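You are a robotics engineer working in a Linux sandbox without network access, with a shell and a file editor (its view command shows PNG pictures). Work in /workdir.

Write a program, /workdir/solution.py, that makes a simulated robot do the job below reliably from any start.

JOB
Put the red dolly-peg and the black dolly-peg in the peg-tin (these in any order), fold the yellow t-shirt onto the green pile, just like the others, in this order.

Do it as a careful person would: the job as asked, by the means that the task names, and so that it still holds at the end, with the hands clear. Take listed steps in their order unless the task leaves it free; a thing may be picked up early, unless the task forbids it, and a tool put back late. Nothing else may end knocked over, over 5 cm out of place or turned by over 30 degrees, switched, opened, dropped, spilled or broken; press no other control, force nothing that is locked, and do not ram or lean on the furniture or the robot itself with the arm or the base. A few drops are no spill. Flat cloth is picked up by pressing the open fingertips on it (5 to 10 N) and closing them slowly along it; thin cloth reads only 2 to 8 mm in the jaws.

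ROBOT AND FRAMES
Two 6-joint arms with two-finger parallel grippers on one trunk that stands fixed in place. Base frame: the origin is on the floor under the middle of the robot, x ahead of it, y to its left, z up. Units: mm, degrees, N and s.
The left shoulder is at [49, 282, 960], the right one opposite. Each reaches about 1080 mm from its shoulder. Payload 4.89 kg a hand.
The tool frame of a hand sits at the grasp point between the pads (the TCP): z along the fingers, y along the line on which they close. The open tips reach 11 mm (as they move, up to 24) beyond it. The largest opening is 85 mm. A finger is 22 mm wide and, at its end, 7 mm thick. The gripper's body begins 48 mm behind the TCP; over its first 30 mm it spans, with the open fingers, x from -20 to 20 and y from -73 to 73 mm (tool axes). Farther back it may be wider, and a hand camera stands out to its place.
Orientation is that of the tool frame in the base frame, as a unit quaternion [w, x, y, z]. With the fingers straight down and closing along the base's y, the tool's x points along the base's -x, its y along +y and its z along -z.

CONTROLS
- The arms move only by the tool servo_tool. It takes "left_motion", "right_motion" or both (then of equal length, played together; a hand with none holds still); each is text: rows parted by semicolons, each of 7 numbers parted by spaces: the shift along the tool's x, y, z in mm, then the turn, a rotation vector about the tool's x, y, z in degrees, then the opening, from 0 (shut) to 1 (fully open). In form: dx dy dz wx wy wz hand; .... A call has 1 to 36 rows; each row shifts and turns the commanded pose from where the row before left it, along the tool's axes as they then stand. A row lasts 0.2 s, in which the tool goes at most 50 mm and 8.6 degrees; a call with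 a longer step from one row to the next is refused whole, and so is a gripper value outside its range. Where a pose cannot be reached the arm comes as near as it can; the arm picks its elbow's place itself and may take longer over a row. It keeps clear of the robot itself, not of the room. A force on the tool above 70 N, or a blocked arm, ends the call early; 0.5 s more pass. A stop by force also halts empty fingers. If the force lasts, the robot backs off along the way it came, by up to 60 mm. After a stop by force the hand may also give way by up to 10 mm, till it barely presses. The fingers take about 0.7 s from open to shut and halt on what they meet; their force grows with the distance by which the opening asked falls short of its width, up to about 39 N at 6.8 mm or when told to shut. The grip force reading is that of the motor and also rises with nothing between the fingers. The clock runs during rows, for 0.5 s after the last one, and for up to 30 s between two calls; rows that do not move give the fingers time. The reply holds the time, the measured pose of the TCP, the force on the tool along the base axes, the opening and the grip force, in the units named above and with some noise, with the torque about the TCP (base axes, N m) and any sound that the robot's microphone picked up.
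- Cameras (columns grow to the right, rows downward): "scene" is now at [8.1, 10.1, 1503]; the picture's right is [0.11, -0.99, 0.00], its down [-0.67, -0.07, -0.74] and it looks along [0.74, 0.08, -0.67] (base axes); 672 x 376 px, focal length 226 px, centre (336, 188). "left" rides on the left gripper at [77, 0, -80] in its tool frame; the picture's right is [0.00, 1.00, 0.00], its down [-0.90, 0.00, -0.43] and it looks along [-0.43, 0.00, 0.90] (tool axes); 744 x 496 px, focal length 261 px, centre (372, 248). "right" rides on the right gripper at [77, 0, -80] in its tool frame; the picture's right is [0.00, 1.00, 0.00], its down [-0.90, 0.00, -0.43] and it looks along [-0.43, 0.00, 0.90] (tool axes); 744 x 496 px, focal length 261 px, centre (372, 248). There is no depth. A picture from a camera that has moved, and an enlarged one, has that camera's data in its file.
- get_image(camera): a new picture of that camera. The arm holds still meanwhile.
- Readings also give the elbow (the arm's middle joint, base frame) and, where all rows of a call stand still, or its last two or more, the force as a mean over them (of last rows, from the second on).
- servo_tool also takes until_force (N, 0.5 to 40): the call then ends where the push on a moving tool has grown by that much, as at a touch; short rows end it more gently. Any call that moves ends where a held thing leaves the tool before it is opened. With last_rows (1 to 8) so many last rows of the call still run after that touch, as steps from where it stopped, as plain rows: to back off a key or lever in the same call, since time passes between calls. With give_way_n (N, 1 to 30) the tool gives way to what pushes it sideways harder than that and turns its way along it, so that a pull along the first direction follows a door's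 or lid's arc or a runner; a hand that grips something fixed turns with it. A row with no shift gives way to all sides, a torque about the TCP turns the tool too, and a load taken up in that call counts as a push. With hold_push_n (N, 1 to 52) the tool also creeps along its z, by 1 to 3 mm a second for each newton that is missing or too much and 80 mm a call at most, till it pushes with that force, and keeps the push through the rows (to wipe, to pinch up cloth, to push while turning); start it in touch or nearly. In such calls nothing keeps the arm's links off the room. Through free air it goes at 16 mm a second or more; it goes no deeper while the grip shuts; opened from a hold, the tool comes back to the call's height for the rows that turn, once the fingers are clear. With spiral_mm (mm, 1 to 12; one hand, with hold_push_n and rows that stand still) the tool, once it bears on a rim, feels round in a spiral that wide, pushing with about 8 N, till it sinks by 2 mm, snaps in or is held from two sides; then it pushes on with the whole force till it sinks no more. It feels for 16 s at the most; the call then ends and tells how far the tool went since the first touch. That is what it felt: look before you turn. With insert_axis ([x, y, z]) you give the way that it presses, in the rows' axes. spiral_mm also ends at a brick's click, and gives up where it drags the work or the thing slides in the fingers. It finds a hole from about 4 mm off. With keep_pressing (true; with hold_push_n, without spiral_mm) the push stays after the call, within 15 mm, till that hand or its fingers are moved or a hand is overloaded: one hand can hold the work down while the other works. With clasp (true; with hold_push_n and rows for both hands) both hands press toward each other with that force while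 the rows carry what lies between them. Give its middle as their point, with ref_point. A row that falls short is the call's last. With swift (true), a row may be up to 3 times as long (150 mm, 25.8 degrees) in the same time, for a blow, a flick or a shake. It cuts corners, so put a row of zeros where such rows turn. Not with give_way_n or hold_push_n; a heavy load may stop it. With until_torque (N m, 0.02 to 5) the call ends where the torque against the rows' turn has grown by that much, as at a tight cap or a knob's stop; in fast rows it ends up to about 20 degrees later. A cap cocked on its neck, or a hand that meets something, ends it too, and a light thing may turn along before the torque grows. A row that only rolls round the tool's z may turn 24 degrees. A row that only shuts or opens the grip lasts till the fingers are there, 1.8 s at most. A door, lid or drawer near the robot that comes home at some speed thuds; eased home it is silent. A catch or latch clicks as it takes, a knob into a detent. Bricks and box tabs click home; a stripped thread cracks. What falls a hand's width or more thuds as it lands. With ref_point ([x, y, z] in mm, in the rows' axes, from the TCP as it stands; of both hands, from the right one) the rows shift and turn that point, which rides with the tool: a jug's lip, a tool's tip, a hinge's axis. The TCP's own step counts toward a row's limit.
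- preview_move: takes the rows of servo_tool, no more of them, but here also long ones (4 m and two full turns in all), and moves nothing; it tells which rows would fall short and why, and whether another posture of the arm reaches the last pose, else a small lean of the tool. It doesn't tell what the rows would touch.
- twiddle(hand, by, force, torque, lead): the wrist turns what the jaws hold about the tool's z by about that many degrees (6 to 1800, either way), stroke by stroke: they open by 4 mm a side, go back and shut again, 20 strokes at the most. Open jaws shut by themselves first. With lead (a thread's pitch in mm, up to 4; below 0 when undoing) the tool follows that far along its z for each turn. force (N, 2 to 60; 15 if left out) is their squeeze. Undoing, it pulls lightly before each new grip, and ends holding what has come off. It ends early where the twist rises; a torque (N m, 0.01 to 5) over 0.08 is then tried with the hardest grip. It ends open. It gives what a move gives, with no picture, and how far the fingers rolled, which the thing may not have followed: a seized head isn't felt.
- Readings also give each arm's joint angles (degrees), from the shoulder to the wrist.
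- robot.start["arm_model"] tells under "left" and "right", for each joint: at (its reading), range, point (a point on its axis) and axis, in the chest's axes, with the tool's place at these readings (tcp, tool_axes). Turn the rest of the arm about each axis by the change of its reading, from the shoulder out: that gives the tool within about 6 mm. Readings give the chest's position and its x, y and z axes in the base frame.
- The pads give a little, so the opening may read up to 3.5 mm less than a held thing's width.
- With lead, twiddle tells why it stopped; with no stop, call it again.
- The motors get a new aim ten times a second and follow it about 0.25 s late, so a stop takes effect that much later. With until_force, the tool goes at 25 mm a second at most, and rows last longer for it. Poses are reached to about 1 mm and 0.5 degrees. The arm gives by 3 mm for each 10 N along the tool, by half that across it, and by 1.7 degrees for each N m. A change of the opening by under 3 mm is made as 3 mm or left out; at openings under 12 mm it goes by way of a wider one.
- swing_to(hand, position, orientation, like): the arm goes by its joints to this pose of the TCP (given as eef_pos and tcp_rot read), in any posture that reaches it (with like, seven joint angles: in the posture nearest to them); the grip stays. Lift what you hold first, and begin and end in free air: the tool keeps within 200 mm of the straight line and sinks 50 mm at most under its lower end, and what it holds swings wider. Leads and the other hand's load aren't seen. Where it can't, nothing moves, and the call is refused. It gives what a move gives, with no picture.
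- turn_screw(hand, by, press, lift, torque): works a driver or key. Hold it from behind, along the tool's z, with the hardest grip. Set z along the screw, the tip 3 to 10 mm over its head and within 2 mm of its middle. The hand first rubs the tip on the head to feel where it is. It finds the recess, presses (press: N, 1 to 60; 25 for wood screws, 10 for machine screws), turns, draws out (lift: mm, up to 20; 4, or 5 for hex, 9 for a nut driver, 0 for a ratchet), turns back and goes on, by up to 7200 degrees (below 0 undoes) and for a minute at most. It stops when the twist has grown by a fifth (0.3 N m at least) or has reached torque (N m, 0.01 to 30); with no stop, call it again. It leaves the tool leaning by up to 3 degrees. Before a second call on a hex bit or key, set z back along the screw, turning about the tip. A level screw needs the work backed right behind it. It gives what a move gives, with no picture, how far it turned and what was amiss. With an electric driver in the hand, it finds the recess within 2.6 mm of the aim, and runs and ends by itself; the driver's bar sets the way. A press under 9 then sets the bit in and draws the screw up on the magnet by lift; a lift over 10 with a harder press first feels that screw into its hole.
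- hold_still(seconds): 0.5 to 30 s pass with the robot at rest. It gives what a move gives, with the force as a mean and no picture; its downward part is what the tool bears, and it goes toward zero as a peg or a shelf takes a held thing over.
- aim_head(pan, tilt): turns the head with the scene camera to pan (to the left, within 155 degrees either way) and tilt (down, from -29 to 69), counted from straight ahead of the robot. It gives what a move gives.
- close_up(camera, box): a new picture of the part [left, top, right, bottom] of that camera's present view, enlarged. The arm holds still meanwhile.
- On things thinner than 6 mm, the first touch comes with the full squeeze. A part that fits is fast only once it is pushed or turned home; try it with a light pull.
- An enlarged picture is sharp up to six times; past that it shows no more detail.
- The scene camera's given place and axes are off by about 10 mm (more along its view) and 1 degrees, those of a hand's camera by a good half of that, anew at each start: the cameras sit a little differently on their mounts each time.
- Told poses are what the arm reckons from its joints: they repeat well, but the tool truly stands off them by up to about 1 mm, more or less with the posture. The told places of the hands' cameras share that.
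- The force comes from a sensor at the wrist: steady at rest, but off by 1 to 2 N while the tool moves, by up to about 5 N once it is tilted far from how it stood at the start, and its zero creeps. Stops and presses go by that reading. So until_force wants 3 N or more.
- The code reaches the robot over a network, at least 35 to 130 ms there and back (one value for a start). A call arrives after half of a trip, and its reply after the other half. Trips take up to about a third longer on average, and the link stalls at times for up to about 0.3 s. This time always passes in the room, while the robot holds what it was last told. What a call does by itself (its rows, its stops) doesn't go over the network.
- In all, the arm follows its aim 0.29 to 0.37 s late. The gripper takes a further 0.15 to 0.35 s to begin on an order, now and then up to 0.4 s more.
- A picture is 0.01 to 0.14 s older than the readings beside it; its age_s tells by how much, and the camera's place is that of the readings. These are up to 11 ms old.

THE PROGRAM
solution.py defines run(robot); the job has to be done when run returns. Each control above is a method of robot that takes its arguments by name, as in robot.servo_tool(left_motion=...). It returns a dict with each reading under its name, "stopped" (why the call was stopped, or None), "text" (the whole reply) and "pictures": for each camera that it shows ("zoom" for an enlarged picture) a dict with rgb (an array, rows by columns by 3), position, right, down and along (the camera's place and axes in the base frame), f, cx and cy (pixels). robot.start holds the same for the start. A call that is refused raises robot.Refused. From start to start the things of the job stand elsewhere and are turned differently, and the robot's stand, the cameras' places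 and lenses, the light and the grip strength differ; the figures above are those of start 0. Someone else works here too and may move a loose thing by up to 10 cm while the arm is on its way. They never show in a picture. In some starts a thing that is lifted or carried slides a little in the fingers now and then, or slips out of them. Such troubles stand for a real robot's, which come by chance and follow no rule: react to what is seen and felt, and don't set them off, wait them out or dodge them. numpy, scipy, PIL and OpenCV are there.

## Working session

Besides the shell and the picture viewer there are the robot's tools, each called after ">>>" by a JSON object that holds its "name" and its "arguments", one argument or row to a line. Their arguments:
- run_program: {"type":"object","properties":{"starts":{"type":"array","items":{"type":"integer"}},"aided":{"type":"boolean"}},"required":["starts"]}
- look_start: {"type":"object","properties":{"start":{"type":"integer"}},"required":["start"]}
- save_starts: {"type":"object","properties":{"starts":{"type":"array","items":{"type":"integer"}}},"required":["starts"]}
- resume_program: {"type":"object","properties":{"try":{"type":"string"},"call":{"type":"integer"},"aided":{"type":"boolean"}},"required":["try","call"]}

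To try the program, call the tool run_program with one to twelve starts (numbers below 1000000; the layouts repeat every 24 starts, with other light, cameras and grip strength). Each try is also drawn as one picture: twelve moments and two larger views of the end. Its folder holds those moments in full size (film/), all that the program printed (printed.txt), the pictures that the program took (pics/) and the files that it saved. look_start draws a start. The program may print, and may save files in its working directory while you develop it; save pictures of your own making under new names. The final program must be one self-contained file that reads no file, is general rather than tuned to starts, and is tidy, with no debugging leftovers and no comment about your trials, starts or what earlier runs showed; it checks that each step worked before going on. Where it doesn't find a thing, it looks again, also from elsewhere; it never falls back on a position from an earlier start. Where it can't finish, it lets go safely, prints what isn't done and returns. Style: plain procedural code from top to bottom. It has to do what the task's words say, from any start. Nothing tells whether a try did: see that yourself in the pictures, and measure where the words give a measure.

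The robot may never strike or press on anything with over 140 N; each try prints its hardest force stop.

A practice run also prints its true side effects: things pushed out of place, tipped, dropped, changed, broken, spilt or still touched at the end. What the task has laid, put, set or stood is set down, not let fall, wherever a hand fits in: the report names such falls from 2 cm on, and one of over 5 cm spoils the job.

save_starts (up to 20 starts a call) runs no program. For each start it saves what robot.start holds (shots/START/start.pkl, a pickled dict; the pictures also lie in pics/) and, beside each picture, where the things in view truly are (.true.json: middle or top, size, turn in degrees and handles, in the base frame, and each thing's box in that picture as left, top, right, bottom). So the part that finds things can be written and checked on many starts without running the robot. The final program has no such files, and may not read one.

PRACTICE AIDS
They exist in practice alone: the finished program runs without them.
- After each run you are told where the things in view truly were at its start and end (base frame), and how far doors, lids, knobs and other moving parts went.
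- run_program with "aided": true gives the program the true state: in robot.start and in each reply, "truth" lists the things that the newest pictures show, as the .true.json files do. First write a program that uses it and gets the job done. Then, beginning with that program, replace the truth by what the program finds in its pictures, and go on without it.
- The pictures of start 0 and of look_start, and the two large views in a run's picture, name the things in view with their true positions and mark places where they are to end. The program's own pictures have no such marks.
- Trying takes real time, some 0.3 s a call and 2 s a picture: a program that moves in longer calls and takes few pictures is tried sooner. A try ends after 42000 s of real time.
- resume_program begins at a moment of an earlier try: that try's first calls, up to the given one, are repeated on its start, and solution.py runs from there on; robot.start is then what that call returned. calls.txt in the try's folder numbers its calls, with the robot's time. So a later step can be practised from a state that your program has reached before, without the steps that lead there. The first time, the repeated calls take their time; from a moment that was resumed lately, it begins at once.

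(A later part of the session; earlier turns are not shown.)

```bash
cd /workdir && cat src/d_shirt.py && cat dev/l4.py dev/world.py
```

```text
# ---------------------------------------------------------------- seeing the shirt

CELL = 2.0
BODY_WIDTH, BODY_LENGTH = 316.0, 438.0


def cloth_pixels(picture):
    """The pixels that show the yellow shirt."""
    if "cloth" not in picture:
        parts = blobs(morph(colours(picture)["yellow"], cv2.MORPH_CLOSE, 2), 40)
        large = [part for part in parts if part.sum() > 0.05 * parts[0].sum()]
        picture["cloth"] = ndimage.binary_fill_holes(np.any(large or [np.zeros(picture["rgb"].shape[:2], bool)], 0))
    return picture["cloth"]


def table_cells():
    near, right, left = S["edges"]
    return grid((near - 60, right), (1300.0, left), CELL)


def value_at(image, spots):
    """An image of the table's cells, read at spots."""
    index = (np.asarray(spots) - (S["edges"][0] - 60, S["edges"][1])) / CELL
    return ndimage.map_coordinates(image, np.moveaxis(index, -1, 0), order=1, mode="nearest")


def clear_pixels(picture):
    """The pixels in which a hand's own fingers cannot be."""
    rows, columns = np.indices(picture["rgb"].shape[:2])
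    return (rows < picture["cy"] + 0.14 * picture["f"]) | (np.abs(columns - picture["cx"]) > 0.9 * picture["f"])


def footprint(pictures, level, pixels=cloth_pixels):
    """The cells that the shirt, or another thing's pixels, cover at a level over the table in all pictures that show them."""
    cells, z = table_cells(), S["table"] + level
    shown, denied = np.zeros((2, *cells.shape[:2]), bool)
    for picture in pictures:
        cloth = pixels(picture)
        shown |= from_above(picture, cloth, cells, z) > 0.5
        if picture["camera"] != "scene":
            denied |= from_above(picture, clear_pixels(picture) & ~cloth, cells, z) > 0.5
    parts = blobs(morph(shown & ~denied, cv2.MORPH_OPEN, 1), 300)
    return ndimage.binary_fill_holes(parts[0]) if parts else None


def heights(pictures, mask, base):
    """The height of the cloth over each cell, from where its weave matches in two pictures."""
    part = ndimage.find_objects(morph(mask, cv2.MORPH_DILATE, 8).astype(int))[0]
    cells, weight = table_cells()[part], morph(mask, cv2.MORPH_ERODE, 1)[part].astype(np.float32)
    shades = [np.log(cv2.GaussianBlur(p["rgb"].astype(np.float32), (0, 0), 0.6)[..., :2].mean(2) + 6.0) for p in pictures]
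    levels = np.arange(-4.0, 70.0, 2.0)
    scores = []
    for level in levels:
        seen = [from_above(p, shade, cells, S["table"] + base + level) for p, shade in zip(pictures, shades)]
        a, b = (np.clip(s - cv2.GaussianBlur(s, (0, 0), 2.5), -0.05, 0.05) * weight for s in seen)
        ab, aa, bb = (cv2.GaussianBlur(v, (0, 0), 4.0) for v in (a * b, a * a, b * b))
        scores.append(ab / np.sqrt(aa * bb + 1e-12) - 0.001 * level)
    result = np.zeros(mask.shape)
    result[part] = ndimage.median_filter(levels[np.argmax(scores, 0)], 5)
    return result * mask


def outline_of(mask):
    """Points about 2 mm apart round a footprint, anticlockwise."""
    contour = max(cv2.findContours(mask.astype(np.uint8), cv2.RETR_EXTERNAL, cv2.CHAIN_APPROX_NONE)[0], key=len)[:, 0]
    points = ndimage.gaussian_filter1d(table_cells()[contour[:, 1], contour[:, 0]], 1.5, axis=0, mode="wrap")
    points = points if cv2.contourArea(points.astype(np.float32), True) > 0 else points[::-1]
    run = np.concatenate([[0.0], np.cumsum(np.linalg.norm(np.diff(points, axis=0), axis=1))])
    return np.stack([np.interp(np.arange(0.0, run[-1], CELL), run, points[:, k]) for k in (0, 1)], 1)


def corners_of(outline):
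    """The outline's outer corners as (tip, outward direction, degrees by which the outline turns there)."""
    before, after = outline - np.roll(outline, 17, 0), np.roll(outline, -17, 0) - outline
    turn = wrap(np.degrees(np.arctan2(*after.T[::-1]) - np.arctan2(*before.T[::-1])))
    peaks = np.nonzero((turn >= ndimage.maximum_filter1d(turn, 25, mode="wrap")) & (turn > 27))[0]
    return [(outline[k], unit(unit(before[k]) - unit(after[k])), turn[k]) for k in peaks]


def describe(pictures, level=3.0, base=0.0):
    """What two pictures from above show of the shirt, or None."""
    mask = footprint(pictures, base + level)
    if mask is None:
        return None
    cells, outline = table_cells(), outline_of(mask)
    printed = np.any([from_above(p, colours(p)["purple"], cells, S["table"] + base + level) > 0.5 for p in pictures], 0)
    inside = CELL * (ndimage.distance_transform_edt(mask) - ndimage.distance_transform_edt(~mask) + 0.5 - mask)
    return dict(spots=cells[mask], middle=cells[mask].mean(0), outline=outline, corners=corners_of(outline), inside=inside,
                height=heights(pictures, mask, base), print=cells[printed & (inside > 6)])


def look_down(middle):
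    """Pictures of both hands' cameras from high over the near half of the table, either side of a y."""
    goals = {}
    for hand in HANDS:
        position = above((S["edges"][0] + 140, middle + 150.0 * SIDE[hand]), 390.0)
        while reach_left(hand, position, tool(0.0, 9.0)) < 10:
            position[:2] -= 10.0 * direction(outward(hand, position))
        goals[hand] = position, tool(0.0, 9.0), FULL_OPENING
    travel(goals)
    return [take(hand) for hand in HANDS]


def look_at_shirt(middle=None, level=3.0, base=0.0):
    """The shirt as seen from above a y, or else from above where the scene camera shows it."""
    for _ in range(4):
        if middle is None:
            travel({hand: parked(hand) for hand in HANDS})
            rough = footprint([table_view()], 10.0)
            middle = np.mean(S["edges"][1:]) if rough is None else table_cells()[rough][:, 1].mean()
        seen = describe(look_down(middle), level, base)
        if seen is not None and abs(seen["middle"][1] - middle) < 130:
            return seen
        middle = seen and seen["middle"][1]
    raise GiveUp("the shirt was not found on the table")


def hanging_shirt():
    """How far the shirt hangs below the two hands that hold it, and whether its print faces the robot."""
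    top = np.mean([held_spot(hand) for hand in HANDS], 0)
    picture = take("scene", [top + (x, y, z) for x in (-60, 60) for y in (-340, 340) for z in (-520, 60)])
    cloth = cloth_pixels(picture)
    if not cloth.any():
        return 400.0, True
    origin, ways = rays(picture, np.argwhere(cloth)[:, ::-1])
    lowest = np.percentile(origin[2] + ways[:, 2] * (top[0] - origin[0]) / ways[:, 0], 0.1)
    return np.clip(top[2] - lowest, 150.0, 450.0), colours(picture)["purple"][cloth].mean() > 0.004


def find_hem(seen):
    """The flaw and the two corners of the edge that is most like a hem: flat, straight and between two parallel sides."""
    best = np.inf, None, None
    ups = np.arange(30.0, 160.0, 25.0)
    for first, second in itertools.permutations(seen["corners"], 2):
        span = second[0] - first[0]
        length, inward = np.linalg.norm(span), leftward(unit(span))
        if not 235 < length < 345:
            continue
        edge = first[0] + np.linspace(0.08, 0.92, 16)[:, None] * span
        bulge = value_at(seen["inside"], edge)
        height = np.median(value_at(seen["height"], edge[2:-2] + np.array([16.0, 26.0, 36.0, 50.0, 70.0])[:, None, None] * inward))
        sides = np.array([value_at(seen["inside"], corner[0] + ups[:, None] * inward) for corner in (first, second)]).T
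        slopes, starts = np.polyfit(ups, sides, 1)
        flaw = (abs(length - 305) / 30 + np.maximum(bulge / 15, -bulge / 4).mean() + max(height - 4, 0) / 3
                + (sides - starts - ups[:, None] * slopes).std(0).sum() / 2 + 8 * abs(slopes.sum()) + 4 * np.abs(slopes).max()
                + np.maximum(np.abs(starts - 3) - 8, 0).sum() / 5 + max(85000 - CELL ** 2 * len(seen["spots"]), 0) / 6000)
        if flaw < best[0]:
            best = flaw, first, second
    return best


def sleeve_ends(seen, first, second):
    """The tips that stand out farthest to either side of the body, well away from the hem between two spots."""
    across = unit(second - first)
    up = (seen["outline"] - first) @ leftward(across)
    upper = seen["outline"][up >= min(0.45 * up.max(), up.max())]
    return [tip_toward(seen, upper, unit(side * across + 0.25 * leftward(across))) for side in (-1, 1)]


def trailing_tips(seen, ahead):
    """Of a shirt that was laid out in a direction, the tip that hung lowest and the held end that is farther from it."""
    lowest = tip_toward(seen, seen["outline"], -ahead)
    along = seen["outline"] @ ahead
    leading = seen["outline"][along > along.max() - 0.35 * np.ptp(along)]
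    ends = [tip_toward(seen, leading, unit(side * leftward(ahead) + 0.3 * ahead)) for side in (-1, 1)]
    return [lowest, max(ends, key=lambda end: np.linalg.norm(end[0] - lowest[0]))]


def tip_toward(seen, points, way):
    """The outline's farthest point in a direction and the outward direction of the cloth that ends there."""
    tip = points[np.argmax(points @ way)]
    return tip, unit(tip - seen["spots"][np.linalg.norm(seen["spots"] - tip, axis=1) < 45].mean(0))


def far_tips(seen, turn):
    """The two ends of the footprint along its longest line, turned by some degrees."""
    outline = seen["outline"]
    distances = np.linalg.norm(outline[:, None] - outline, axis=2)
    a, b = np.unravel_index(distances.argmax(), distances.shape)
    way = direction(heading(outline[a] - outline[b]) + turn)
    return [(outline[np.argmax(side * outline @ way)], side * way) for side in (-1, 1)]


def to_table(lie, local):
    """Spots of the shirt (across to its left, up from its hem) on the table, for a lie (x, y, heading, skew)."""
    local, ahead = np.asarray(local, float), direction(lie[2])
    return lie[:2] + local[..., :1] * (leftward(ahead) + lie[3] * ahead) + local[..., 1:] * ahead


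def to_shirt(lie, spots):
    ahead = direction(lie[2])
    across = (spots - lie[:2]) @ leftward(ahead)
    return np.stack([across, (spots - lie[:2]) @ ahead - lie[3] * across], -1)


def fit_shirt(seen):
    """The lie (x, y, heading, skew, width, where the hem ends) of an open shirt that fits best, and its misfit in mm."""
    def misfit(lie):
        half = [(lie[4] / 2, up) for up in range(50, 231, 30)] + [(across, lie[5]) for across in (20, 60, 100, 130)]
        half += [(125, 406), (100, 417), (75, 428), (52, BODY_LENGTH - 2), (15, 424)]
        local = np.array(half + [(-across, up) for across, up in half])
        return np.append(value_at(seen["inside"], to_table(lie, local)),
                         [0.4 * (lie[4] - BODY_WIDTH), 0.2 * (lie[5] - 10), 20 * lie[3]])

    fits = [least_squares(misfit, [*seen["middle"] - 230 * direction(turn), turn, 0.0, BODY_WIDTH, 10.0], loss="soft_l1",
                          f_scale=4.0, x_scale=(1, 1, 0.3, 0.005, 1, 1), max_nfev=40)
            for turn in range(0, 360, 45)]
    best = min(fits, key=lambda fit: fit.cost)
    return best.x, np.abs(best.fun).mean()


def unevenness(seen, lie):
    """The height of the highest folds on the shirt's body."""
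    return np.percentile(value_at(seen["height"], to_table(lie, grid((-120, 60), (121, 380), 8.0))), 95)
from world import *
import time,sys
PILES={0:(765,-362,-11),1:(785,-456,15),5:(849,-488,19),9:(830,-712,-12),19:(761,-195,8),20:(846,-184,-16),22:(860,-240,-7),23:(780,-223,26),3:(778,-295,-5),10:(784,-365,-30)}
TINS={19:(1034,-148,-74),20:(1075,-258,89),22:(1079,-194,87),23:(1074,-194,-56)}
def make(k,seed=0,src='e9',**kw):
    G,w=start(source(src),seed,pile=PILES[k],near=638. if k==22 else 590.,**kw); S=G['S']
    S['pile'][:2]-=9*G['direction'](S['pile'][2]); S['pile'][2]-=1.5
    if k in TINS: S['tin'][:3]=TINS[k]
    S['robot']=G['_wrap_robot'](w); d0=G['describe']; h0=G['hanging_shirt']
    def describe(*a): w.snap(G['LOG']['tag'],span=700. if G['LOG']['tag'] not in('half','transfer','turn') else 400.); return d0(*a)
    def dev_hang(): w.snap('hang',span=400.)
    G.update(describe=describe,dev_hang=dev_hang); return G,w
def finish(G,w,name,f):
    t=time.time()
    try: f()
    except Exception: import traceback; print(traceback.format_exc()[-400:])
    print(name,'real',round(time.time()-t),'active',round(w.active),'x',w.c.crossings(),sorted(set(x[:3] for x in w.warn)),flush=True)
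    open('/tmp/log%s.txt'%name,'w').write('\n'.join(G['LOG']['lines'])); return w.film
def one(k):
    G,w=make(k); G['P'].update(G['VARIANTS'].get(k,{})); y=max(0,PILES[k][1]+370); w.lay(w.edges[0]+250,y,0); w.c.run(.3)
    f0=G['fit_shirt']; n=[0]
    def fit(s): n[0]+=1; l,m=f0(s); return l,(m if n[0]>2 else 9)
    G['fit_shirt']=fit
    return finish(G,w,k,G['chain'])
if __name__=='__main__': sheet(pmap(one,[int(a) for a in sys.argv[1:]]))
"""A stand-in robot round the rough cloth model."""
import sys; sys.path[:0] = ['/workdir/dev', '/workdir']
import numpy as np, cv2, pickle, os
from scipy.spatial.transform import Rotation as R
from cloth import Cloth
from jit import Jit
from mont import mont
cv2.setNumThreads(1)
NOISE = 1 + .25 * cv2.GaussianBlur(np.random.default_rng(0).normal(size=(600, 600)), (0, 0), 1.8)
Z0 = np.array([0, 0, 740.0])
def raster():
    for t in range(I[0]):
        a = A[t, 0]; y = BF[t, 1]
        for r in range(BX[t, 1], BX[t, 3]):
            x = BF[t, 0]
            for c in range(BX[t, 0], BX[t, 2]):
                w = CX[t] * x + CY[t] * y + C0[t]
                if min(min(w.x, w.y), w.z) > -1e-9:
                    d = dot(w, A[t]); k = r * I[1] + c
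                    if d > ZB[k]:
                        ZB[k] = d; ID[k] = t; BW[k] = w * A[t] / d
                x += 1.0
            y += 1.0
RE = dict(I=np.zeros(4, np.int64), BX=np.zeros((4000, 4), np.int64), ID=np.zeros(744 * 496, np.int64), ZB=np.zeros(744 * 496), BW=np.zeros((744 * 496, 4)), **{k: np.zeros((4000, 4)) for k in ('A', 'BF', 'CX', 'CY', 'C0')})
RASTER = Jit(raster, RE)
def rasterise(pix, invz, T, W, H):
    ok = np.nonzero((invz[T] > 0).all(1))[0]; P = pix[T[ok]]; n = len(ok)
    M = np.concatenate([P, np.ones((n, 3, 1))], 2); M[:, 0, 0] += 1e-7; M[:, 1, 1] += 1e-7; Mi = np.linalg.inv(M)
    lo = np.clip(np.ceil(P.min(1)), 0, (W, H)); hi = np.clip(np.floor(P.max(1)) + 1, 0, (W, H))
    RE['BX'][:n] = np.c_[lo, hi]; RE['BF'][:n, :2] = lo; RE['A'][:n, :3] = invz[T[ok]]
    for k, name in enumerate(('CX', 'CY', 'C0')): RE[name][:n, :3] = Mi[:, k]
    RE['I'][:2] = n, W; RE['ID'][:] = n; RE['ZB'][:] = 0; RASTER()
    return np.append(ok, -1)[RE['ID'][:W * H]].reshape(H, W), RE['BW'][:W * H, :3].reshape(H, W, 3), RE['ZB'][:W * H].reshape(H, W)
def tube(a, b, r, n=8, r2=None):
    d = (b - a) / np.linalg.norm(b - a); u = np.cross(d, [.3, .5, .81]); u /= np.linalg.norm(u); v = np.cross(d, u)
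    ring = np.array([u * np.cos(t) + v * np.sin(t) for t in np.arange(n) * 2 * np.pi / n])
    return np.vstack([a + r * ring, b + (r2 or r) * ring, a, b]), np.array([t for k in range(n) for j in [(k + 1) % n] for t in ((k, j, n + k), (j, n + j, n + k), (k, j, 2 * n), (n + k, n + j, 2 * n + 1))])
BOXT = np.array([(0,1,3),(0,3,2),(4,5,7),(4,7,6),(0,1,5),(0,5,4),(2,3,7),(2,7,6),(0,2,6),(0,6,4),(1,3,7),(1,7,5)])
def box(p, m, lo, hi): return p + np.array([(x, y, z) for x in (lo[0], hi[0]) for y in (lo[1], hi[1]) for z in (lo[2], hi[2])]) @ m.T, BOXT
def capsules(h, p, m):
    sg = 1.0 if h == 'left' else -1.0; base = np.array([60, 420 * sg, 960.]); z = m[:, 2]; w = p - 242 * z; d = w - base
    a = np.arctan2(d[1], d[0]) + sg * np.arcsin(134 / max(np.hypot(*d[:2]), 135)); u = np.array([np.cos(a), np.sin(a), 0]); n = np.array([-u[1], u[0], 0])
    link = np.cross(z, n); link /= np.linalg.norm(link); end = w - 100 * link; r = (end - base) @ u; hh = end[2] - 960; D = min(np.hypot(r, hh), 816.9)
    e = np.arctan2(hh, r) + np.arccos((425 ** 2 + D * D - 392 ** 2) / (2 * 425 * D)); elbow = base + 425 * (u * np.cos(e) + np.array([0, 0, np.sin(e)])); w1 = base + r * u + [0, 0, hh]
    return [(p - 90 * z, w, 40), (w, end, 42), (end, w1, 42), (w1, elbow, 42), (elbow - sg * 138 * n, base - sg * 138 * n, 58), (elbow, elbow - sg * 138 * n, 60),
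            (p + m @ [0, -50, -70], p + m @ [0, 50, -70], 24), (p + m @ [77, 0, -80], p + m @ [40, 0, -130], 17), (p + 12 * z, p - 50 * z, 16)]
def gap(A, B):
    t = np.linspace(0, 1, 9)[:, None]; f = lambda C: (np.concatenate([a + t * (b - a) for a, b, r in C]), np.repeat([c[2] for c in C], 9))
    (p, r), (q, s) = f(A), f(B); return (np.linalg.norm(p[:, None] - q, axis=2) - r[:, None] - s).min()
class World:
    class Refused(Exception): pass
    def __init__(s, G, seed=0, pile=None, near=590.0, **kw):
        s.G = G; s.rng = rng = np.random.default_rng(seed); s.c = Cloth(**{**dict(bend=16.0, damp=4.0), **kw}); s.t = 0; s.active = 0; s.warn = []; s.film = []; s.slip = 0
        py = rng.uniform(-600, -190); s.pile = np.array(pile if pile is not None else [rng.uniform(760, 850), py, rng.uniform(-30, 30)])
        right = max(s.pile[1] - rng.uniform(290, 430), -1005); s.edges = (near, right, right + 1400); a = np.radians(s.pile[2])
        s.pm = np.array([[np.cos(a), -np.sin(a), 0], [np.sin(a), np.cos(a), 0], [0, 0, 1]])
        s.c.e['BOX'][:, :3] = [[*s.pile[:2], 33], s.pm[:, 0], s.pm[:, 1]]; s.c.e['P'][6] = near
        s.pose = {h: [np.array([540, y, 1130.]), np.diag([-1., 1, -1]), 85.0] for h, y in (('left', 610), ('right', -610))}
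        s.held = {'left': None, 'right': None}; s.force = {h: np.zeros(3) for h in s.pose}; s.head = (4.0, 37.0); s.start = s.reply()
    pushed = pushed0 = None
    def shove(s, a, b, turn):
        if (b - a)[:2] @ (s.pile[:2] - a[:2]) < 0: return
        r = R.from_euler('z', turn, degrees=True).as_matrix(); on = (np.abs((s.c.X - [*s.pile[:2], 0]) @ s.pm)[:, :2] < (130, 110)).all(1).mean() > .7
        if on: s.c.X[:] = (s.c.X - [*a[:2], 0]) @ r.T + [*b[:2], 0]
        s.pile = np.array([*(b[:2] + r[:2, :2] @ (s.pile[:2] - a[:2])), s.pile[2] + turn]); s.pm = r @ s.pm; s.c.e['BOX'][:, :3] = [[*s.pile[:2], 33], s.pm[:, 0], s.pm[:, 1]]
    def lay(s, x, y, deg, face_up=False):
        c = s.c; a = np.radians(deg); u = c.U[:, 0] * (1 if face_up else -1); v = c.U[:, 1] - 215
        c.X[:] = np.c_[x + v * np.cos(a) + u * np.sin(a), y + v * np.sin(a) - u * np.cos(a), 1 + 0 * u]; c.V[:] = 0
    def heap(s):
        c, rng = s.c, s.rng; x, y = rng.uniform(780, 880), s.pile[1] + rng.uniform(620, 760); s.lay(900, y, rng.uniform(0, 360), rng.random() < .3)
        t, w = c.material((rng.uniform(-110, 110), rng.uniform(130, 380))); c.hold([t], [w]); top = np.array([[x, y, 400.]]); c.run(1.3, top); c.run(.8, top)
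        c.run(1.0, top + [*rng.normal(size=2) * 40, -290]); c.hold([], []); c.run(1.2); c.X[:, :2] += (x, y) - c.X[:, :2].mean(0); c.run(.3); c.V[:] = 0
    def truth(s):
        c = s.c; return [dict(name='yellow harvest t-shirt', centre=c.X.mean(0) + Z0, own_corners=[c.where(u) + Z0 for u in ((153, 5), (-153, 5), (-241, 328), (241, 328))], neck=c.where((0, 415)) + Z0, lies_open=round(s.cover(), 2))]
    def cover(s):
        im = np.zeros((800, 1200), np.uint8)
        for t in ((s.c.X[s.c.T][..., :2] - (400, -1100))[..., ::-1] / 2 * 16).astype(np.int32): cv2.fillConvexPoly(im, t, 1, 8, 4)
        return (im.sum() * 4 - 0.5 * 4 * (cv2.morphologyEx(im, cv2.MORPH_GRADIENT, np.ones((2, 2))).sum())) / s.c.area
    def reply(s, stopped=None):
        r = dict(stopped=stopped, text='', clock=s.t)
        for h, (p, m, w) in s.pose.items():
            q = R.from_matrix(m).as_quat(); f = s.force[h].round(1).tolist()
            r.update({h + '_eef_pos': p.round(1).tolist(), h + '_tcp_rot': [q[3], *q[:3]], h + '_grip_width': max(w, min(1.5 + len(s.held[h][0]), 9) if s.held[h] else 0), h + '_force': f, h + '_mean force': f, h + '_finger_force': 0})
        return r
    def grab(s, h, w0):
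        p, m, _ = s.pose[h]; c = s.c; T, B, L = [], [], []; tip = p + 22 * m[:, 2] - Z0; pitch = abs(m[2, 0])
        def column(x, y):
            q = tip + m[:, 0] * x + m[:, 1] * y; w = c.bary(c.X[:, :2], q[:2]); t = np.nonzero(w.min(1) >= 0)[0]; z = c.at(t, w[t])[:, 2] if len(t) else np.zeros(0)
            keep = (z > tip[2] - 11 * pitch - 9) & (z < tip[2] + 75); o = np.argsort(-z[keep]); return t[keep][o], w[t][keep][o]
        for x in (-7, 7):
            used = []
            for y in (0, -w0 / 4, w0 / 4, -w0 / 2, w0 / 2):
                for t, w in zip(*column(x, y)):
                    uv = w @ c.U[c.T[t]]
                    if all(np.linalg.norm(uv - u) > w0 * .55 + 6 for u in used): used.append(uv); T.append(t); B.append(w)
        if T:
            now = c.at(T, B); goal = now.copy(); order = np.argsort(np.argsort(now[:, 2])) // 2
            goal[:, 2] += 1.0
            s.held[h] = [T, B, (goal + Z0 - p) @ m, (now + Z0 - p) @ m, 0.0]
        s.sync()
    def sync(s):
        H = [v for v in s.held.values() if v]; s.c.hold(sum([v[0] for v in H], []), sum([v[1] for v in H], []))
    def advance(s, dt):
        s.t += dt; H = {h: v for h, v in s.held.items() if v}
        if not H and np.percentile(np.abs(s.c.V), 99) < 6 and s.t > getattr(s, 'awake', 0): return
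        if H: s.awake = s.t + .6
        elif s.t > getattr(s, 'awake', 0) + 1.5: s.c.V[:] = 0; return
        s.active += dt; tg = []
        for h, v in H.items():
            v[4] = min(1, v[4] + dt / .45); p, m, _ = s.pose[h]; tg.append(p - Z0 + (v[3] + v[4] * (v[2] - v[3])) @ m.T)
        tg = np.concatenate(tg) if tg else None
        if H: tg[:, 2] = np.maximum(tg[:, 2], 1.0)
        F = s.c.run(dt, tg); k = 0; s.force = {h: np.zeros(3) for h in s.pose}
        for h, v in H.items(): s.force[h] = F[k:k + len(v[0])].sum(0); k += len(v[0])
    def hold_still(s, seconds): s.advance(seconds + .5); return s.reply()
    def aim_head(s, pan, tilt): s.head = (pan, tilt); return s.reply()
    def servo_tool(s, **kw):
        f = 3 if kw.get('swift') else 1; G = s.G
        rows = {h: np.array([[float(v) for v in r.split()] for r in kw[h + '_motion'].split(';')]) for h in s.pose if h + '_motion' in kw}; n = len(list(rows.values())[0]); assert n <= 36
        stopped = None; f0 = {h: s.force[h].copy() for h in s.pose}; s.advance(.15)
        for k in range(n):
            a = {h: list(s.pose[h]) for h in rows}; dt = .2
            for h in rows:
                r = rows[h][k]; assert np.linalg.norm(r[:3]) <= 50 * f and np.linalg.norm(r[3:6]) <= 8.6 * f, r
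                if 'until_force' in kw: dt = max(dt, np.linalg.norm(r[:3]) / 25)
                if r[6] * 85 < a[h][2] - 1 and not s.held[h]:
                    s.wide = getattr(s, 'wide', {}); s.wide.setdefault(h, a[h][2])
                    if r[6] * 85 < 14 and a[h][2] >= 14: s.grab(h, s.wide[h])
                else: getattr(s, 'wide', {}).pop(h, None)
                if r[6] * 85 > 15 and s.held[h] or s.held[h] and s.rng.random() < s.slip: s.held[h] = None; s.sync(); stopped = None if r[6] * 85 > 15 else 'the held thing left the tool'
            parts = int(np.ceil(dt / .1))
            for j in range(1, parts + 1):
                for h in rows:
                    r = rows[h][k]; p, m, w = a[h]; s.pose[h] = [p + m @ r[:3] * j / parts, m @ R.from_rotvec(r[3:6] * j / parts, degrees=True).as_matrix(), r[6] * 85]
                    if 'until_force' in kw and (f0[h] - s.force[h]) @ (m @ r[:3]) / (np.linalg.norm(r[:3]) + 1e-9) > kw['until_force'] * .4: stopped = 'the force changed'
                s.advance(dt / parts)
                if stopped: break
            for h in rows:
                p, m, w = s.pose[h]; left = G['reach_left'](h, p, m)
                if left < -3: s.warn.append(('reach', h, G['LOG']['tag'], int(left)))
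                if np.linalg.norm(s.force[h]) > 12: s.warn.append(('pull', h, G['LOG']['tag'], int(np.linalg.norm(s.force[h]))))
                pts = p + G['hand_shape'](w) @ m.T
                if pts[:, 2].min() < 736: s.warn.append(('table', h, G['LOG']['tag'], int(pts[:, 2].min())))
                loc = np.abs((pts - [*s.pile[:2], 740]) @ s.pm)
                if w > 80 and pts[:, 2].min() < 748:
                    turn = np.degrees(np.arctan2(m[1, 1], m[0, 1]))
                    if s.pushed is not None: s.shove(s.pushed[0], p, (turn - s.pushed[1] + 180) % 360 - 180)
                    s.pushed = (p.copy(), turn) if (loc < (110, 93, 38)).all(1).any() else None
                    if s.pushed is not None and s.pushed0 is None: s.pushed0 = 1
                elif (loc < (105, 88, 38)).all(1).any(): s.warn.append(('pile', h, G['LOG']['tag'], 0))
                elif w > 80 and h == 'right': s.pushed = None
            g = gap(*[capsules(h, *s.pose[h][:2]) for h in s.pose])
            if g < 15: s.warn.append(('arms', '', G['LOG']['tag'], int(g)))
            if stopped: break
        s.advance(.5); return s.reply(stopped)
    def camera(s, name):
        if name == 'scene':
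            a, t = np.radians(s.head); al = np.array([np.cos(a) * np.cos(t), np.sin(a) * np.cos(t), -np.sin(t)]); r = np.array([np.sin(a), -np.cos(a), 0])
            return dict(position=np.array([8., 10, 1503]), right=r, down=np.cross(al, r), along=al, f=226.0, cx=336.0, cy=188.0), 672, 376
        p, m, _ = s.pose[name]
        return dict(position=p + m @ [77, 0, -80], right=m[:, 1], down=m @ [-.902, 0, -.432], along=m @ [-.432, 0, .902], f=261.0, cx=372.0, cy=248.0), 744, 496
    def render(s, cam, W, H, name='', arms=True, faces=False):
        c = s.c; parts = [(c.X + Z0, c.T), box(np.array([*s.pile[:2], 740]), s.pm, (-107, -88, 0), (107, 88, 41)), box(np.array([*s.pile[:2], 740]), s.pm, (-85, -35, 0), (-20, 35, 41.5))]
        for h, (p, m, w) in s.pose.items():
            if not arms: break
            parts += [box(p, m, (-11, sg * w / 2, -45), (11, sg * (w / 2 + 8), s.G['tip_reach'](w))) for sg in (-1, 1)]
            parts += [tube(*cp) for k, cp in enumerate(capsules(h, p, m)[:8]) if h != name or k == 6]
        off = np.cumsum([0] + [len(p[0]) for p in parts]); X = np.concatenate([p[0] for p in parts]); T = np.concatenate([p[1] + o for p, o in zip(parts, off)]); who = np.repeat(np.arange(len(parts)), [len(p[1]) for p in parts])
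        A = np.stack([cam['right'], cam['down'], cam['along']], 1); L = (X - cam['position']) @ A; invz = np.where(L[:, 2] > 10, 1 / np.maximum(L[:, 2], 1), 0)
        ids, bw, zb = rasterise(cam['f'] * L[:, :2] * invz[:, None] + (cam['cx'] - .5, cam['cy'] - .5), invz, T, W, H)
        u, v = np.meshgrid((np.arange(W, dtype='f4') + .5 - cam['cx']) / cam['f'], (np.arange(H, dtype='f4') + .5 - cam['cy']) / cam['f']); ray = [A[k, 0] * u + A[k, 1] * v + A[k, 2] for k in range(3)]
        d = (740 - cam['position'][2]) / np.minimum(ray[2], -1e-6); x = cam['position'][0] + d * ray[0]; y = cam['position'][1] + d * ray[1]
        table = (x > s.edges[0]) & (x < 1400) & (y > s.edges[1]) & (y < s.edges[2]); im = np.where(table[..., None], np.uint8([165, 155, 140]), np.uint8([95, 88, 82]))
        on = (ids >= 0) & ~(table & (zb * d < .999)); t = ids[on]; n = np.cross(X[T[:, 1]] - X[T[:, 0]], X[T[:, 2]] - X[T[:, 0]]); n /= np.linalg.norm(n, axis=1)[:, None] + 1e-9
        col = np.array([(165, 128, 40), (75, 110, 60), (90, 55, 100)] + [(45, 45, 45)] * len(parts), float)[who][t]
        front = (((cam['position'] - X[T[:, 0]]) * n).sum(1) > 0)[t]; cl = who[t] == 0; uv = (c.U[c.T[t[cl]]] * bw[on][cl][..., None]).sum(1)
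        cc = col[cl]; pr = front[cl] & (uv[:, 1] < 305) & (np.abs(uv[:, 0]) < (uv[:, 1] - 232) * .55); cc[pr] = (100, 55, 95)
        cc *= NOISE[(uv[:, 1] + 30).astype(int), (uv[:, 0] + 300).astype(int)][:, None]
        if faces: cc[~front[cl]] = (190, 110, 50); cc[(uv[:, 1] > 395) & (np.abs(uv[:, 0]) < 55)] *= .6; cc[uv[:, 1] < 12] *= .75
        col[cl] = cc; im[on] = np.clip(col * (.6 + .45 * np.abs(n @ [.3, .25, .92]))[t][:, None], 0, 255)
        return dict(cam, rgb=im)
    def get_image(s, camera):
        return dict(pictures={camera: s.render(*s.camera(camera), camera)}, truth=s.truth())
    def close_up(s, camera, box):
        cam, W, H = s.camera(camera); k = min(W / (box[2] - box[0]), H / (box[3] - box[1]))
        cam.update(f=cam['f'] * k, cx=(cam['cx'] - (box[0] + box[2]) / 2) * k + W / 2, cy=(cam['cy'] - (box[1] + box[3]) / 2) * k + H / 2)
        return dict(pictures=dict(zoom=s.render(cam, W, H, camera)), truth=s.truth())
    def snap(s, label='', size=200, span=700.0, centre=None):
        m = (s.c.X.max(0) + s.c.X.min(0)) / 2 if centre is None else centre; high = s.c.X[:, 2].max() > 160
        cam = dict(position=m + Z0 + [-5000, 0, 0], right=[0, -1., 0], down=[0, 0, -1.], along=[1., 0, 0]) if high else dict(position=np.array([m[0], m[1], 5740.]), right=[0, -1., 0], down=[-1., 0, 0], along=[0, 0, -1.])
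        im = np.ascontiguousarray(s.render(dict(cam, f=5000 * size / span, cx=size / 2, cy=size / 2), size, size, arms=False, faces=True)['rgb'][..., ::-1])
        for h in s.pose:
            if s.held[h]:
                d = s.pose[h][0] + 20 * s.pose[h][1][:, 2] - cam['position']; cv2.circle(im, tuple((np.array([d @ cam['right'], d @ cam['down']]) * size / span + size / 2).astype(int)), 3, (0, 0, 0), -1)
        cv2.putText(im, label, (2, 11), 0, .38, (255, 255, 255), 1); s.film.append(im); return im
def start(src, seed, **kw):
    open('/tmp/src.py', 'w').write(src); G = {}; exec(compile(src, '/tmp/src.py', 'exec'), G); w = World(G, seed, **kw); G['begin'](w); S = G['S']
    S.update(edges=w.edges, pile=np.array([*w.pile, 202, 170, 40.]), tin=np.array([1070, w.pile[1], 90, 165, 96, 40.]), white={c: np.array([165, 155, 140.]) for c in ('scene', 'left', 'right')})
    S['whole']['scene'] = dict(w.get_image('scene')['pictures']['scene'], camera='scene'); return G, w
def source(*extra):
    import glob; return ''.join(open(f).read() for f in sorted(glob.glob('/workdir/src/*.py')) + ['/workdir/dev/dbg.py'] + ['/workdir/dev/%s.py' % e for e in extra])
def sheet(films, out='/workdir/v/a.png', cols=None):
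    cols = cols or max(map(len, films)); z = np.zeros_like(films[0][0]); mont([im for f in films for im in (f + [z] * cols)[:cols]], out, cols)
def pmap(f, items):
    import multiprocessing as mp
    with mp.get_context('fork').Pool(2) as p: return p.map(f, items, 1)
```

```bash
cd /workdir && cat src/b_see.py && grep -v '^#' /tmp/log0.txt | cut -c1-220 | head -80
```

```text
# ---------------------------------------------------------------- pictures

def take(camera, around=None):
    """A picture of a camera, enlarged to hold the given points if there are any."""
    robot = S["robot"]
    if around is None:
        picture = dict(robot.get_image(camera=camera)["pictures"][camera], camera=camera)
        S["whole"][camera] = picture
        return picture
    whole = S["whole"][camera] if camera == "scene" else take(camera)
    pixels = project(whole, around)
    size = whole["rgb"].shape[1::-1]
    low = np.clip(pixels.min(0), 0, np.subtract(size, 40))
    high = np.clip(pixels.max(0), low + 40, size)
    reply = robot.close_up(camera=camera, box=[int(v) for v in (*low, *high)])
    return dict(reply["pictures"]["zoom"], camera=camera)


def camera_pose(picture, mounts=None):
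    error = (mounts or S["mount"])[picture["camera"]]
    axes = np.stack([picture["right"], picture["down"], picture["along"]], 1)
    return picture["position"] + axes @ error[:3], axes @ Rotation.from_rotvec(error[3:], degrees=True).as_matrix()


def project(picture, points):
    origin, axes = camera_pose(picture)
    local = (np.asarray(points, float) - origin) @ axes
    depth = np.maximum(local[..., 2:], 1.0)
    return picture["f"] * local[..., :2] / depth + (picture["cx"] - 0.5, picture["cy"] - 0.5)


def rays(picture, pixels, mounts=None):
    origin, axes = camera_pose(picture, mounts)
    flat = (np.asarray(pixels, float) - (picture["cx"] - 0.5, picture["cy"] - 0.5)) / picture["f"]
    return origin, np.concatenate([flat, np.ones_like(flat[..., :1])], -1) @ axes.T


def on_level(picture, pixels, z, mounts=None):
    origin, ways = rays(picture, pixels, mounts)
    return origin[:2] + ways[..., :2] * (z - origin[2]) / ways[..., 2:]


def grid(low, high, step):
    return np.stack(np.meshgrid(np.arange(low[0], high[0], step), np.arange(low[1], high[1], step), indexing="ij"), -1)


def resample(picture, image, points):
    pixels = project(picture, points).astype(np.float32)
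    return cv2.remap(image.astype(np.float32), pixels[..., 0], pixels[..., 1], cv2.INTER_LINEAR)


def from_above(picture, image, cells, z):
    return resample(picture, image, np.concatenate([cells, np.full_like(cells[..., :1], z)], -1))


def table_colour(picture):
    """The colour of the bare table in a picture, which serves as its white."""
    seen = from_above(picture, picture["rgb"], grid((620, -500), (1100, 600), 4.0), S["table"]).reshape(-1, 3)
    seen = seen[seen.min(1) > 60]
    tint = -np.diff(np.log(seen), axis=1)
    seen = seen[(np.abs(tint - (0.05, 0.09)) < 0.2).all(1)]
    return np.median(seen, 0) if len(seen) > 200 else np.array([165.0, 155.0, 140.0])


def colours(picture):
    """Masks of the colours that the job's things have."""
    if "masks" not in picture:
        if picture["camera"] not in S["white"]:
            S["white"][picture["camera"]] = table_colour(picture)
        rgb = cv2.GaussianBlur(picture["rgb"].astype(np.float32), (0, 0), 0.9) / S["white"][picture["camera"]]
        logs = np.log(rgb + 0.025)
        rg, gb, light = logs[..., 0] - logs[..., 1], logs[..., 1] - logs[..., 2], rgb.max(2)
        neutral = np.hypot(rg, gb) < 0.16
        picture["masks"] = dict(
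            yellow=(gb > 0.24) & (gb - 1.5 * rg > 0.13) & (rg > -0.02),
            green=(rg < -0.11) & (gb > 0.08),
            purple=(rg > 0.04) & (gb < -0.14) & (rg > -0.3 * gb) & (light > 0.2),
            blue=(rg + gb < -0.38) & (gb < 0.72 * rg) & (rg < -0.1),
            red=(rg > 0.33) & (gb < 0.4 * rg),
            black=np.hypot(rg, gb) < 0.25,
            soot=(np.abs(rg) < 0.16) & (gb > -0.17) & (gb < 0.12) & (rg + gb > -0.23) & (light < 0.5),
            bare=neutral & (light > 0.55),
            grey=neutral & (light > 0.38),
            light=light)
    return picture["masks"]


def blobs(mask, least=1):
    """The connected parts of a mask, the largest first."""
    labels, count = ndimage.label(mask)
    sizes = np.bincount(labels.ravel(), minlength=count + 1)
    return [labels == k for k in np.argsort(-sizes) if k and sizes[k] >= least]


def disc(radius):
    size = 2 * int(round(radius)) + 1
    return cv2.getStructuringElement(cv2.MORPH_ELLIPSE, (size, size))


def morph(mask, operation, radius):
    return cv2.morphologyEx(mask.astype(np.uint8), operation, disc(radius)) > 0


def rectangle(points):
    """Middle, long and short size and the heading of the long side of the least rectangle round points."""
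    middle, sizes, angle = cv2.minAreaRect(np.asarray(points, np.float32))
    return np.array(middle), max(sizes), min(sizes), wrap(angle + (0 if sizes[0] >= sizes[1] else 90), 180)


# ---------------------------------------------------------------- camera calibration

def texture(picture, cells, z, colour):
    """The fine pattern of a level surface seen from above, and where it is seen."""
    masks = colours(picture)
    seen = morph(from_above(picture, masks[colour], cells, z) > 0.5, cv2.MORPH_CLOSE, 2)
    seen = morph(seen, cv2.MORPH_ERODE, 5).astype(np.float32)
    shade = from_above(picture, np.log(picture["rgb"].mean(2) + 4.0), cells, z) * seen
    fine, coarse = (cv2.GaussianBlur(shade, (0, 0), s) / (cv2.GaussianBlur(seen, (0, 0), s) + 1e-4) for s in (1.3, 5))
    return np.clip(fine - coarse, -0.06, 0.06) * seen, seen


def texture_pairs(first, second, search, half=18):
    """Cell indices at which two patterns show the same spot."""
    pairs = []
    edge = half + search
    for i in range(edge, first[0].shape[0] - edge, half):
        for j in range(edge, first[0].shape[1] - edge, half + 6):
            patch = np.s_[i - half:i + half + 1, j - half:j + half + 1]
            if min(first[1][patch].mean(), second[1][patch].mean()) < 0.8:
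                continue
            score = cv2.matchTemplate(second[0][i - edge:i + edge + 1, j - edge:j + edge + 1], first[0][patch],
                                      cv2.TM_CCOEFF_NORMED)
            a, b = np.unravel_index(score.argmax(), score.shape)
            if score[a, b] < 0.5 or not (0 < a < 2 * search and 0 < b < 2 * search):
                continue
            fine = [(low - high) / (2 * (low + high - 2 * score[a, b]) - 1e-9)
                    for low, high in (score[[a - 1, a + 1], b], score[a, [b - 1, b + 1]])]
            pairs.append((i, j, i + a - search + fine[0], j + b - search + fine[1]))
    return np.array(pairs).reshape(-1, 4)


def calibrate(pictures):
    """Find how the cameras sit on their mounts, from table and floor patterns that several pictures share."""
    cameras = list(S["mount"])
    spread = np.array([[10, 10, 15, 1, 1, 1] if camera == "scene" else [6, 6, 6, 0.6, 0.6, 0.6] for camera in cameras])
    surfaces = ((S["table"], (560, -800), (1200, 900), 2.0, "bare"), (0.0, (100, -1000), (700, 1000), 5.0, "grey"))
    for search in (16, 6):
        links = []
        for z, low, high, step, colour in surfaces:
            cells = grid(low, high, step)
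            used = [p for p in pictures if z > 0 or p["camera"] != "scene"]
            patterns = [texture(picture, cells, z, colour) for picture in used]
            for a in range(len(used)):
                for b in range(a):
                    pairs = texture_pairs(patterns[a], patterns[b], search if z > 0 else search // 2 + 1)
                    if len(pairs):
                        spots = [np.c_[low + step * part, np.full(len(part), z)] for part in (pairs[:, :2], pairs[:, 2:])]
                        links.append((used[a], project(used[a], spots[0]), used[b], project(used[b], spots[1]), z, step))

        def misfit(errors):
            mounts = dict(zip(cameras, errors.reshape(-1, 6) * spread))
            gaps = [(on_level(a, in_a, z, mounts) - on_level(b, in_b, z, mounts)).ravel() / step
                    for a, in_a, b, in_b, z, step in links]
            return np.concatenate(gaps + [0.5 * errors])

        errors = (np.array([S["mount"][camera] for camera in cameras]) / spread).ravel()
        for scale in (3.0, 0.7):
            errors = least_squares(misfit, errors, loss="cauchy", f_scale=scale, max_nfev=15).x
        S["mount"] = dict(zip(cameras, errors.reshape(-1, 6) * spread))
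    return np.mean(np.abs(misfit(errors)) < 1.0)

   == room
   == heap
   fit [623.3, 8.2, 0.0, -0.0, 314.1, 1.7] 9 2.0 0
   flaw 0.3
   == sleeves
   cost 188.1 [[953.7, 254.0], [954.1, -236.2]] {'left': ([949.0, 235.0], -90, 2), 'right': ([949.0, -217.0], 90, 2)}
   lay (array([950.,   0.]), np.float64(0.0)) 499.7 330.0 False
   fit [508.5, -2.0, 0.4, -0.0, 313.4, 90.5] 9 4.0 0
   flaw 1.0
   == hem
   cost 127.0 [[600.2, 152.8], [606.4, -156.6]] {'left': ([618.0, 134.0], 44, 0), 'right': ([624.0, -138.0], -43, 4)}
   lay (array([620.,   0.]), np.float64(180.0)) 310.1 330.9 True
   fit [520.5, 7.9, -2.9, -0.1, 314.0, 75.4] 5.1 4.0 0
   flaw 1.0
   == sleeves
   cost 170.2 [[909.3, 183.6], [851.3, -196.5]] {'left': ([901.0, 166.0], -99, 0), 'right': ([847.0, -177.0], 81, 0)}
   lay (array([940.,   0.]), np.float64(0.0)) 444.6 322.6 False
   fit [525.6, -57.9, 12.1, 0.1, 313.3, 64.4] 5.8 7.3 0
   flaw 2.5
   == hem
   cost 126.0 [[604.0, 117.2], [596.8, -196.6]] {'left': ([624.0, 101.0], 50, 0), 'right': ([616.0, -179.0], -48, 2)}
   lay (array([620.,   0.]), np.float64(180.0)) 341.2 346.6 True
   fit [546.0, 13.8, 4.4, 0.1, 315.3, 53.5] 5.1 14.0 0
   flaw 2.4
   == sleeves
   cost 168.6 [[846.6, 262.0], [900.8, -178.8]] {'left': ([843.0, 242.0], -82, 0), 'right': ([903.0, -159.0], -82, 0)}
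   lay (array([950.,   0.]), np.float64(0.0)) 463.6 329.7 False
   fit [512.6, 5.5, 1.0, 0.0, 313.6, 88.3] 6.6 2.0 0
   flaw 0.4
   == hem
   cost 127.2 [[603.5, 162.1], [603.2, -145.4]] {'left': ([622.0, 144.0], 46, 0), 'right': ([622.0, -127.0], -46, 4)}
   lay (array([620.,   0.]), np.float64(180.0)) 306.0 334.1 True
   fit [524.2, 7.9, -2.9, -0.1, 312.2, 73.9] 6.1 4.0 0
   flaw 1.7
   == sleeves
   cost 172.5 [[909.9, 181.1], [874.1, -194.9]] {'left': ([902.0, 163.0], -95, 0), 'right': ([869.0, -176.0], 85, 0)}
   lay (array([970.,   0.]), np.float64(0.0)) 398.0 344.5 False
   fit [527.1, -32.8, 2.9, 0.1, 315.3, 60.2] 6.2 4.8 0
   flaw 2.7
   == hem
   cost 125.6 [[597.9, 119.0], [592.7, -191.3]] {'left': ([619.0, 103.0], 53, 0), 'right': ([607.0, -170.0], -35, 4)}
   lay (array([620.,   0.]), np.float64(180.0)) 331.6 337.6 True
   fit [538.7, 6.1, 4.5, 0.1, 314.7, 55.6] 4.6 16.0 0
   flaw 2.8
   == sleeves
   cost 168.5 [[830.4, 286.7], [920.4, -147.1]] {'left': ([828.0, 267.0], -78, 0), 'right': ([914.0, -128.0], -78, 0)}
   lay (array([970.,   0.]), np.float64(0.0)) 452.4 347.6 False
   fit [506.5, -21.2, 6.4, 0.1, 310.0, 90.0] 7.6 8.0 0
   flaw 1.4
   == hem
   cost 126.0 [[597.3, 153.7], [596.4, -154.5]] {'left': ([615.0, 135.0], 42, 0), 'right': ([616.0, -137.0], -48, 4)}
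   lay (array([620.,   0.]), np.float64(180.0)) 309.5 317.2 True
   fit [514.7, 22.1, -8.9, -0.1, 313.8, 92.1] 7.7 6.0 0
   flaw 2.0
   == sleeves
   cost 169.5 [[878.2, 186.7], [876.4, -216.8]] {'left': ([875.0, 167.0], 90, 0), 'right': ([872.0, -197.0], -90, 0)}
   lay (array([980.,   0.]), np.float64(0.0)) 417.2 355.9 False
   fit [526.1, 31.2, -6.8, -0.1, 313.9, 65.7] 5.9 4.0 0
   flaw 1.6
   == hem
   cost 126.9 [[605.8, 178.4], [598.4, -130.8]] {'left': ([622.0, 158.0], 39, 0), 'right': ([619.0, -115.0], -52, 4)}
   lay (array([620.,   0.]), np.float64(180.0)) 321.2 334.5 True
   fit [518.0, 6.9, 354.0, -0.1, 313.0, 80.3] 6.0 11.4 0
   flaw 1.8
   == sleeves
   cost 173.9 [[920.8, 140.0], [877.1, -230.4]] {'left': ([910.0, 123.0], -97, 0), 'right': ([872.0, -211.0], 83, 0)}
   lay (array([990.,   0.]), np.float64(0.0)) 379.1 366.3 False
   fit [494.7, 18.6, -4.0, -0.0, 313.3, 101.5] 7.0 6.0 0
   flaw 1.4
   == hem
   cost 127.0 [[605.3, 165.6], [601.0, -143.8]] {'left': ([622.0, 146.0], 41, 0), 'right': ([620.0, -126.0], -48, 4)}
   lay (array([620.,   0.]), np.float64(180.0)) 310.5 283.6 True
   fit [731.2, -246.3, 85.6, 0.0, 283.4, 77.4] 8.7 6.0 0
   flaw 5.6
   == sleeves
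   cost 159.0 [[816.7, 203.7], [834.7, -216.4]] {'left': ([811.0, 185.0], -87, 0), 'right': ([831.0, -197.0], -87, 0)}
   lay (array([970.,   0.]), np.float64(0.0)) 444.7 348.2 False
   fit [515.2, -6.2, 2.1, 0.1, 312.0, 82.1] 6.8 4.2 0
   flaw 1.3
   == hem
```

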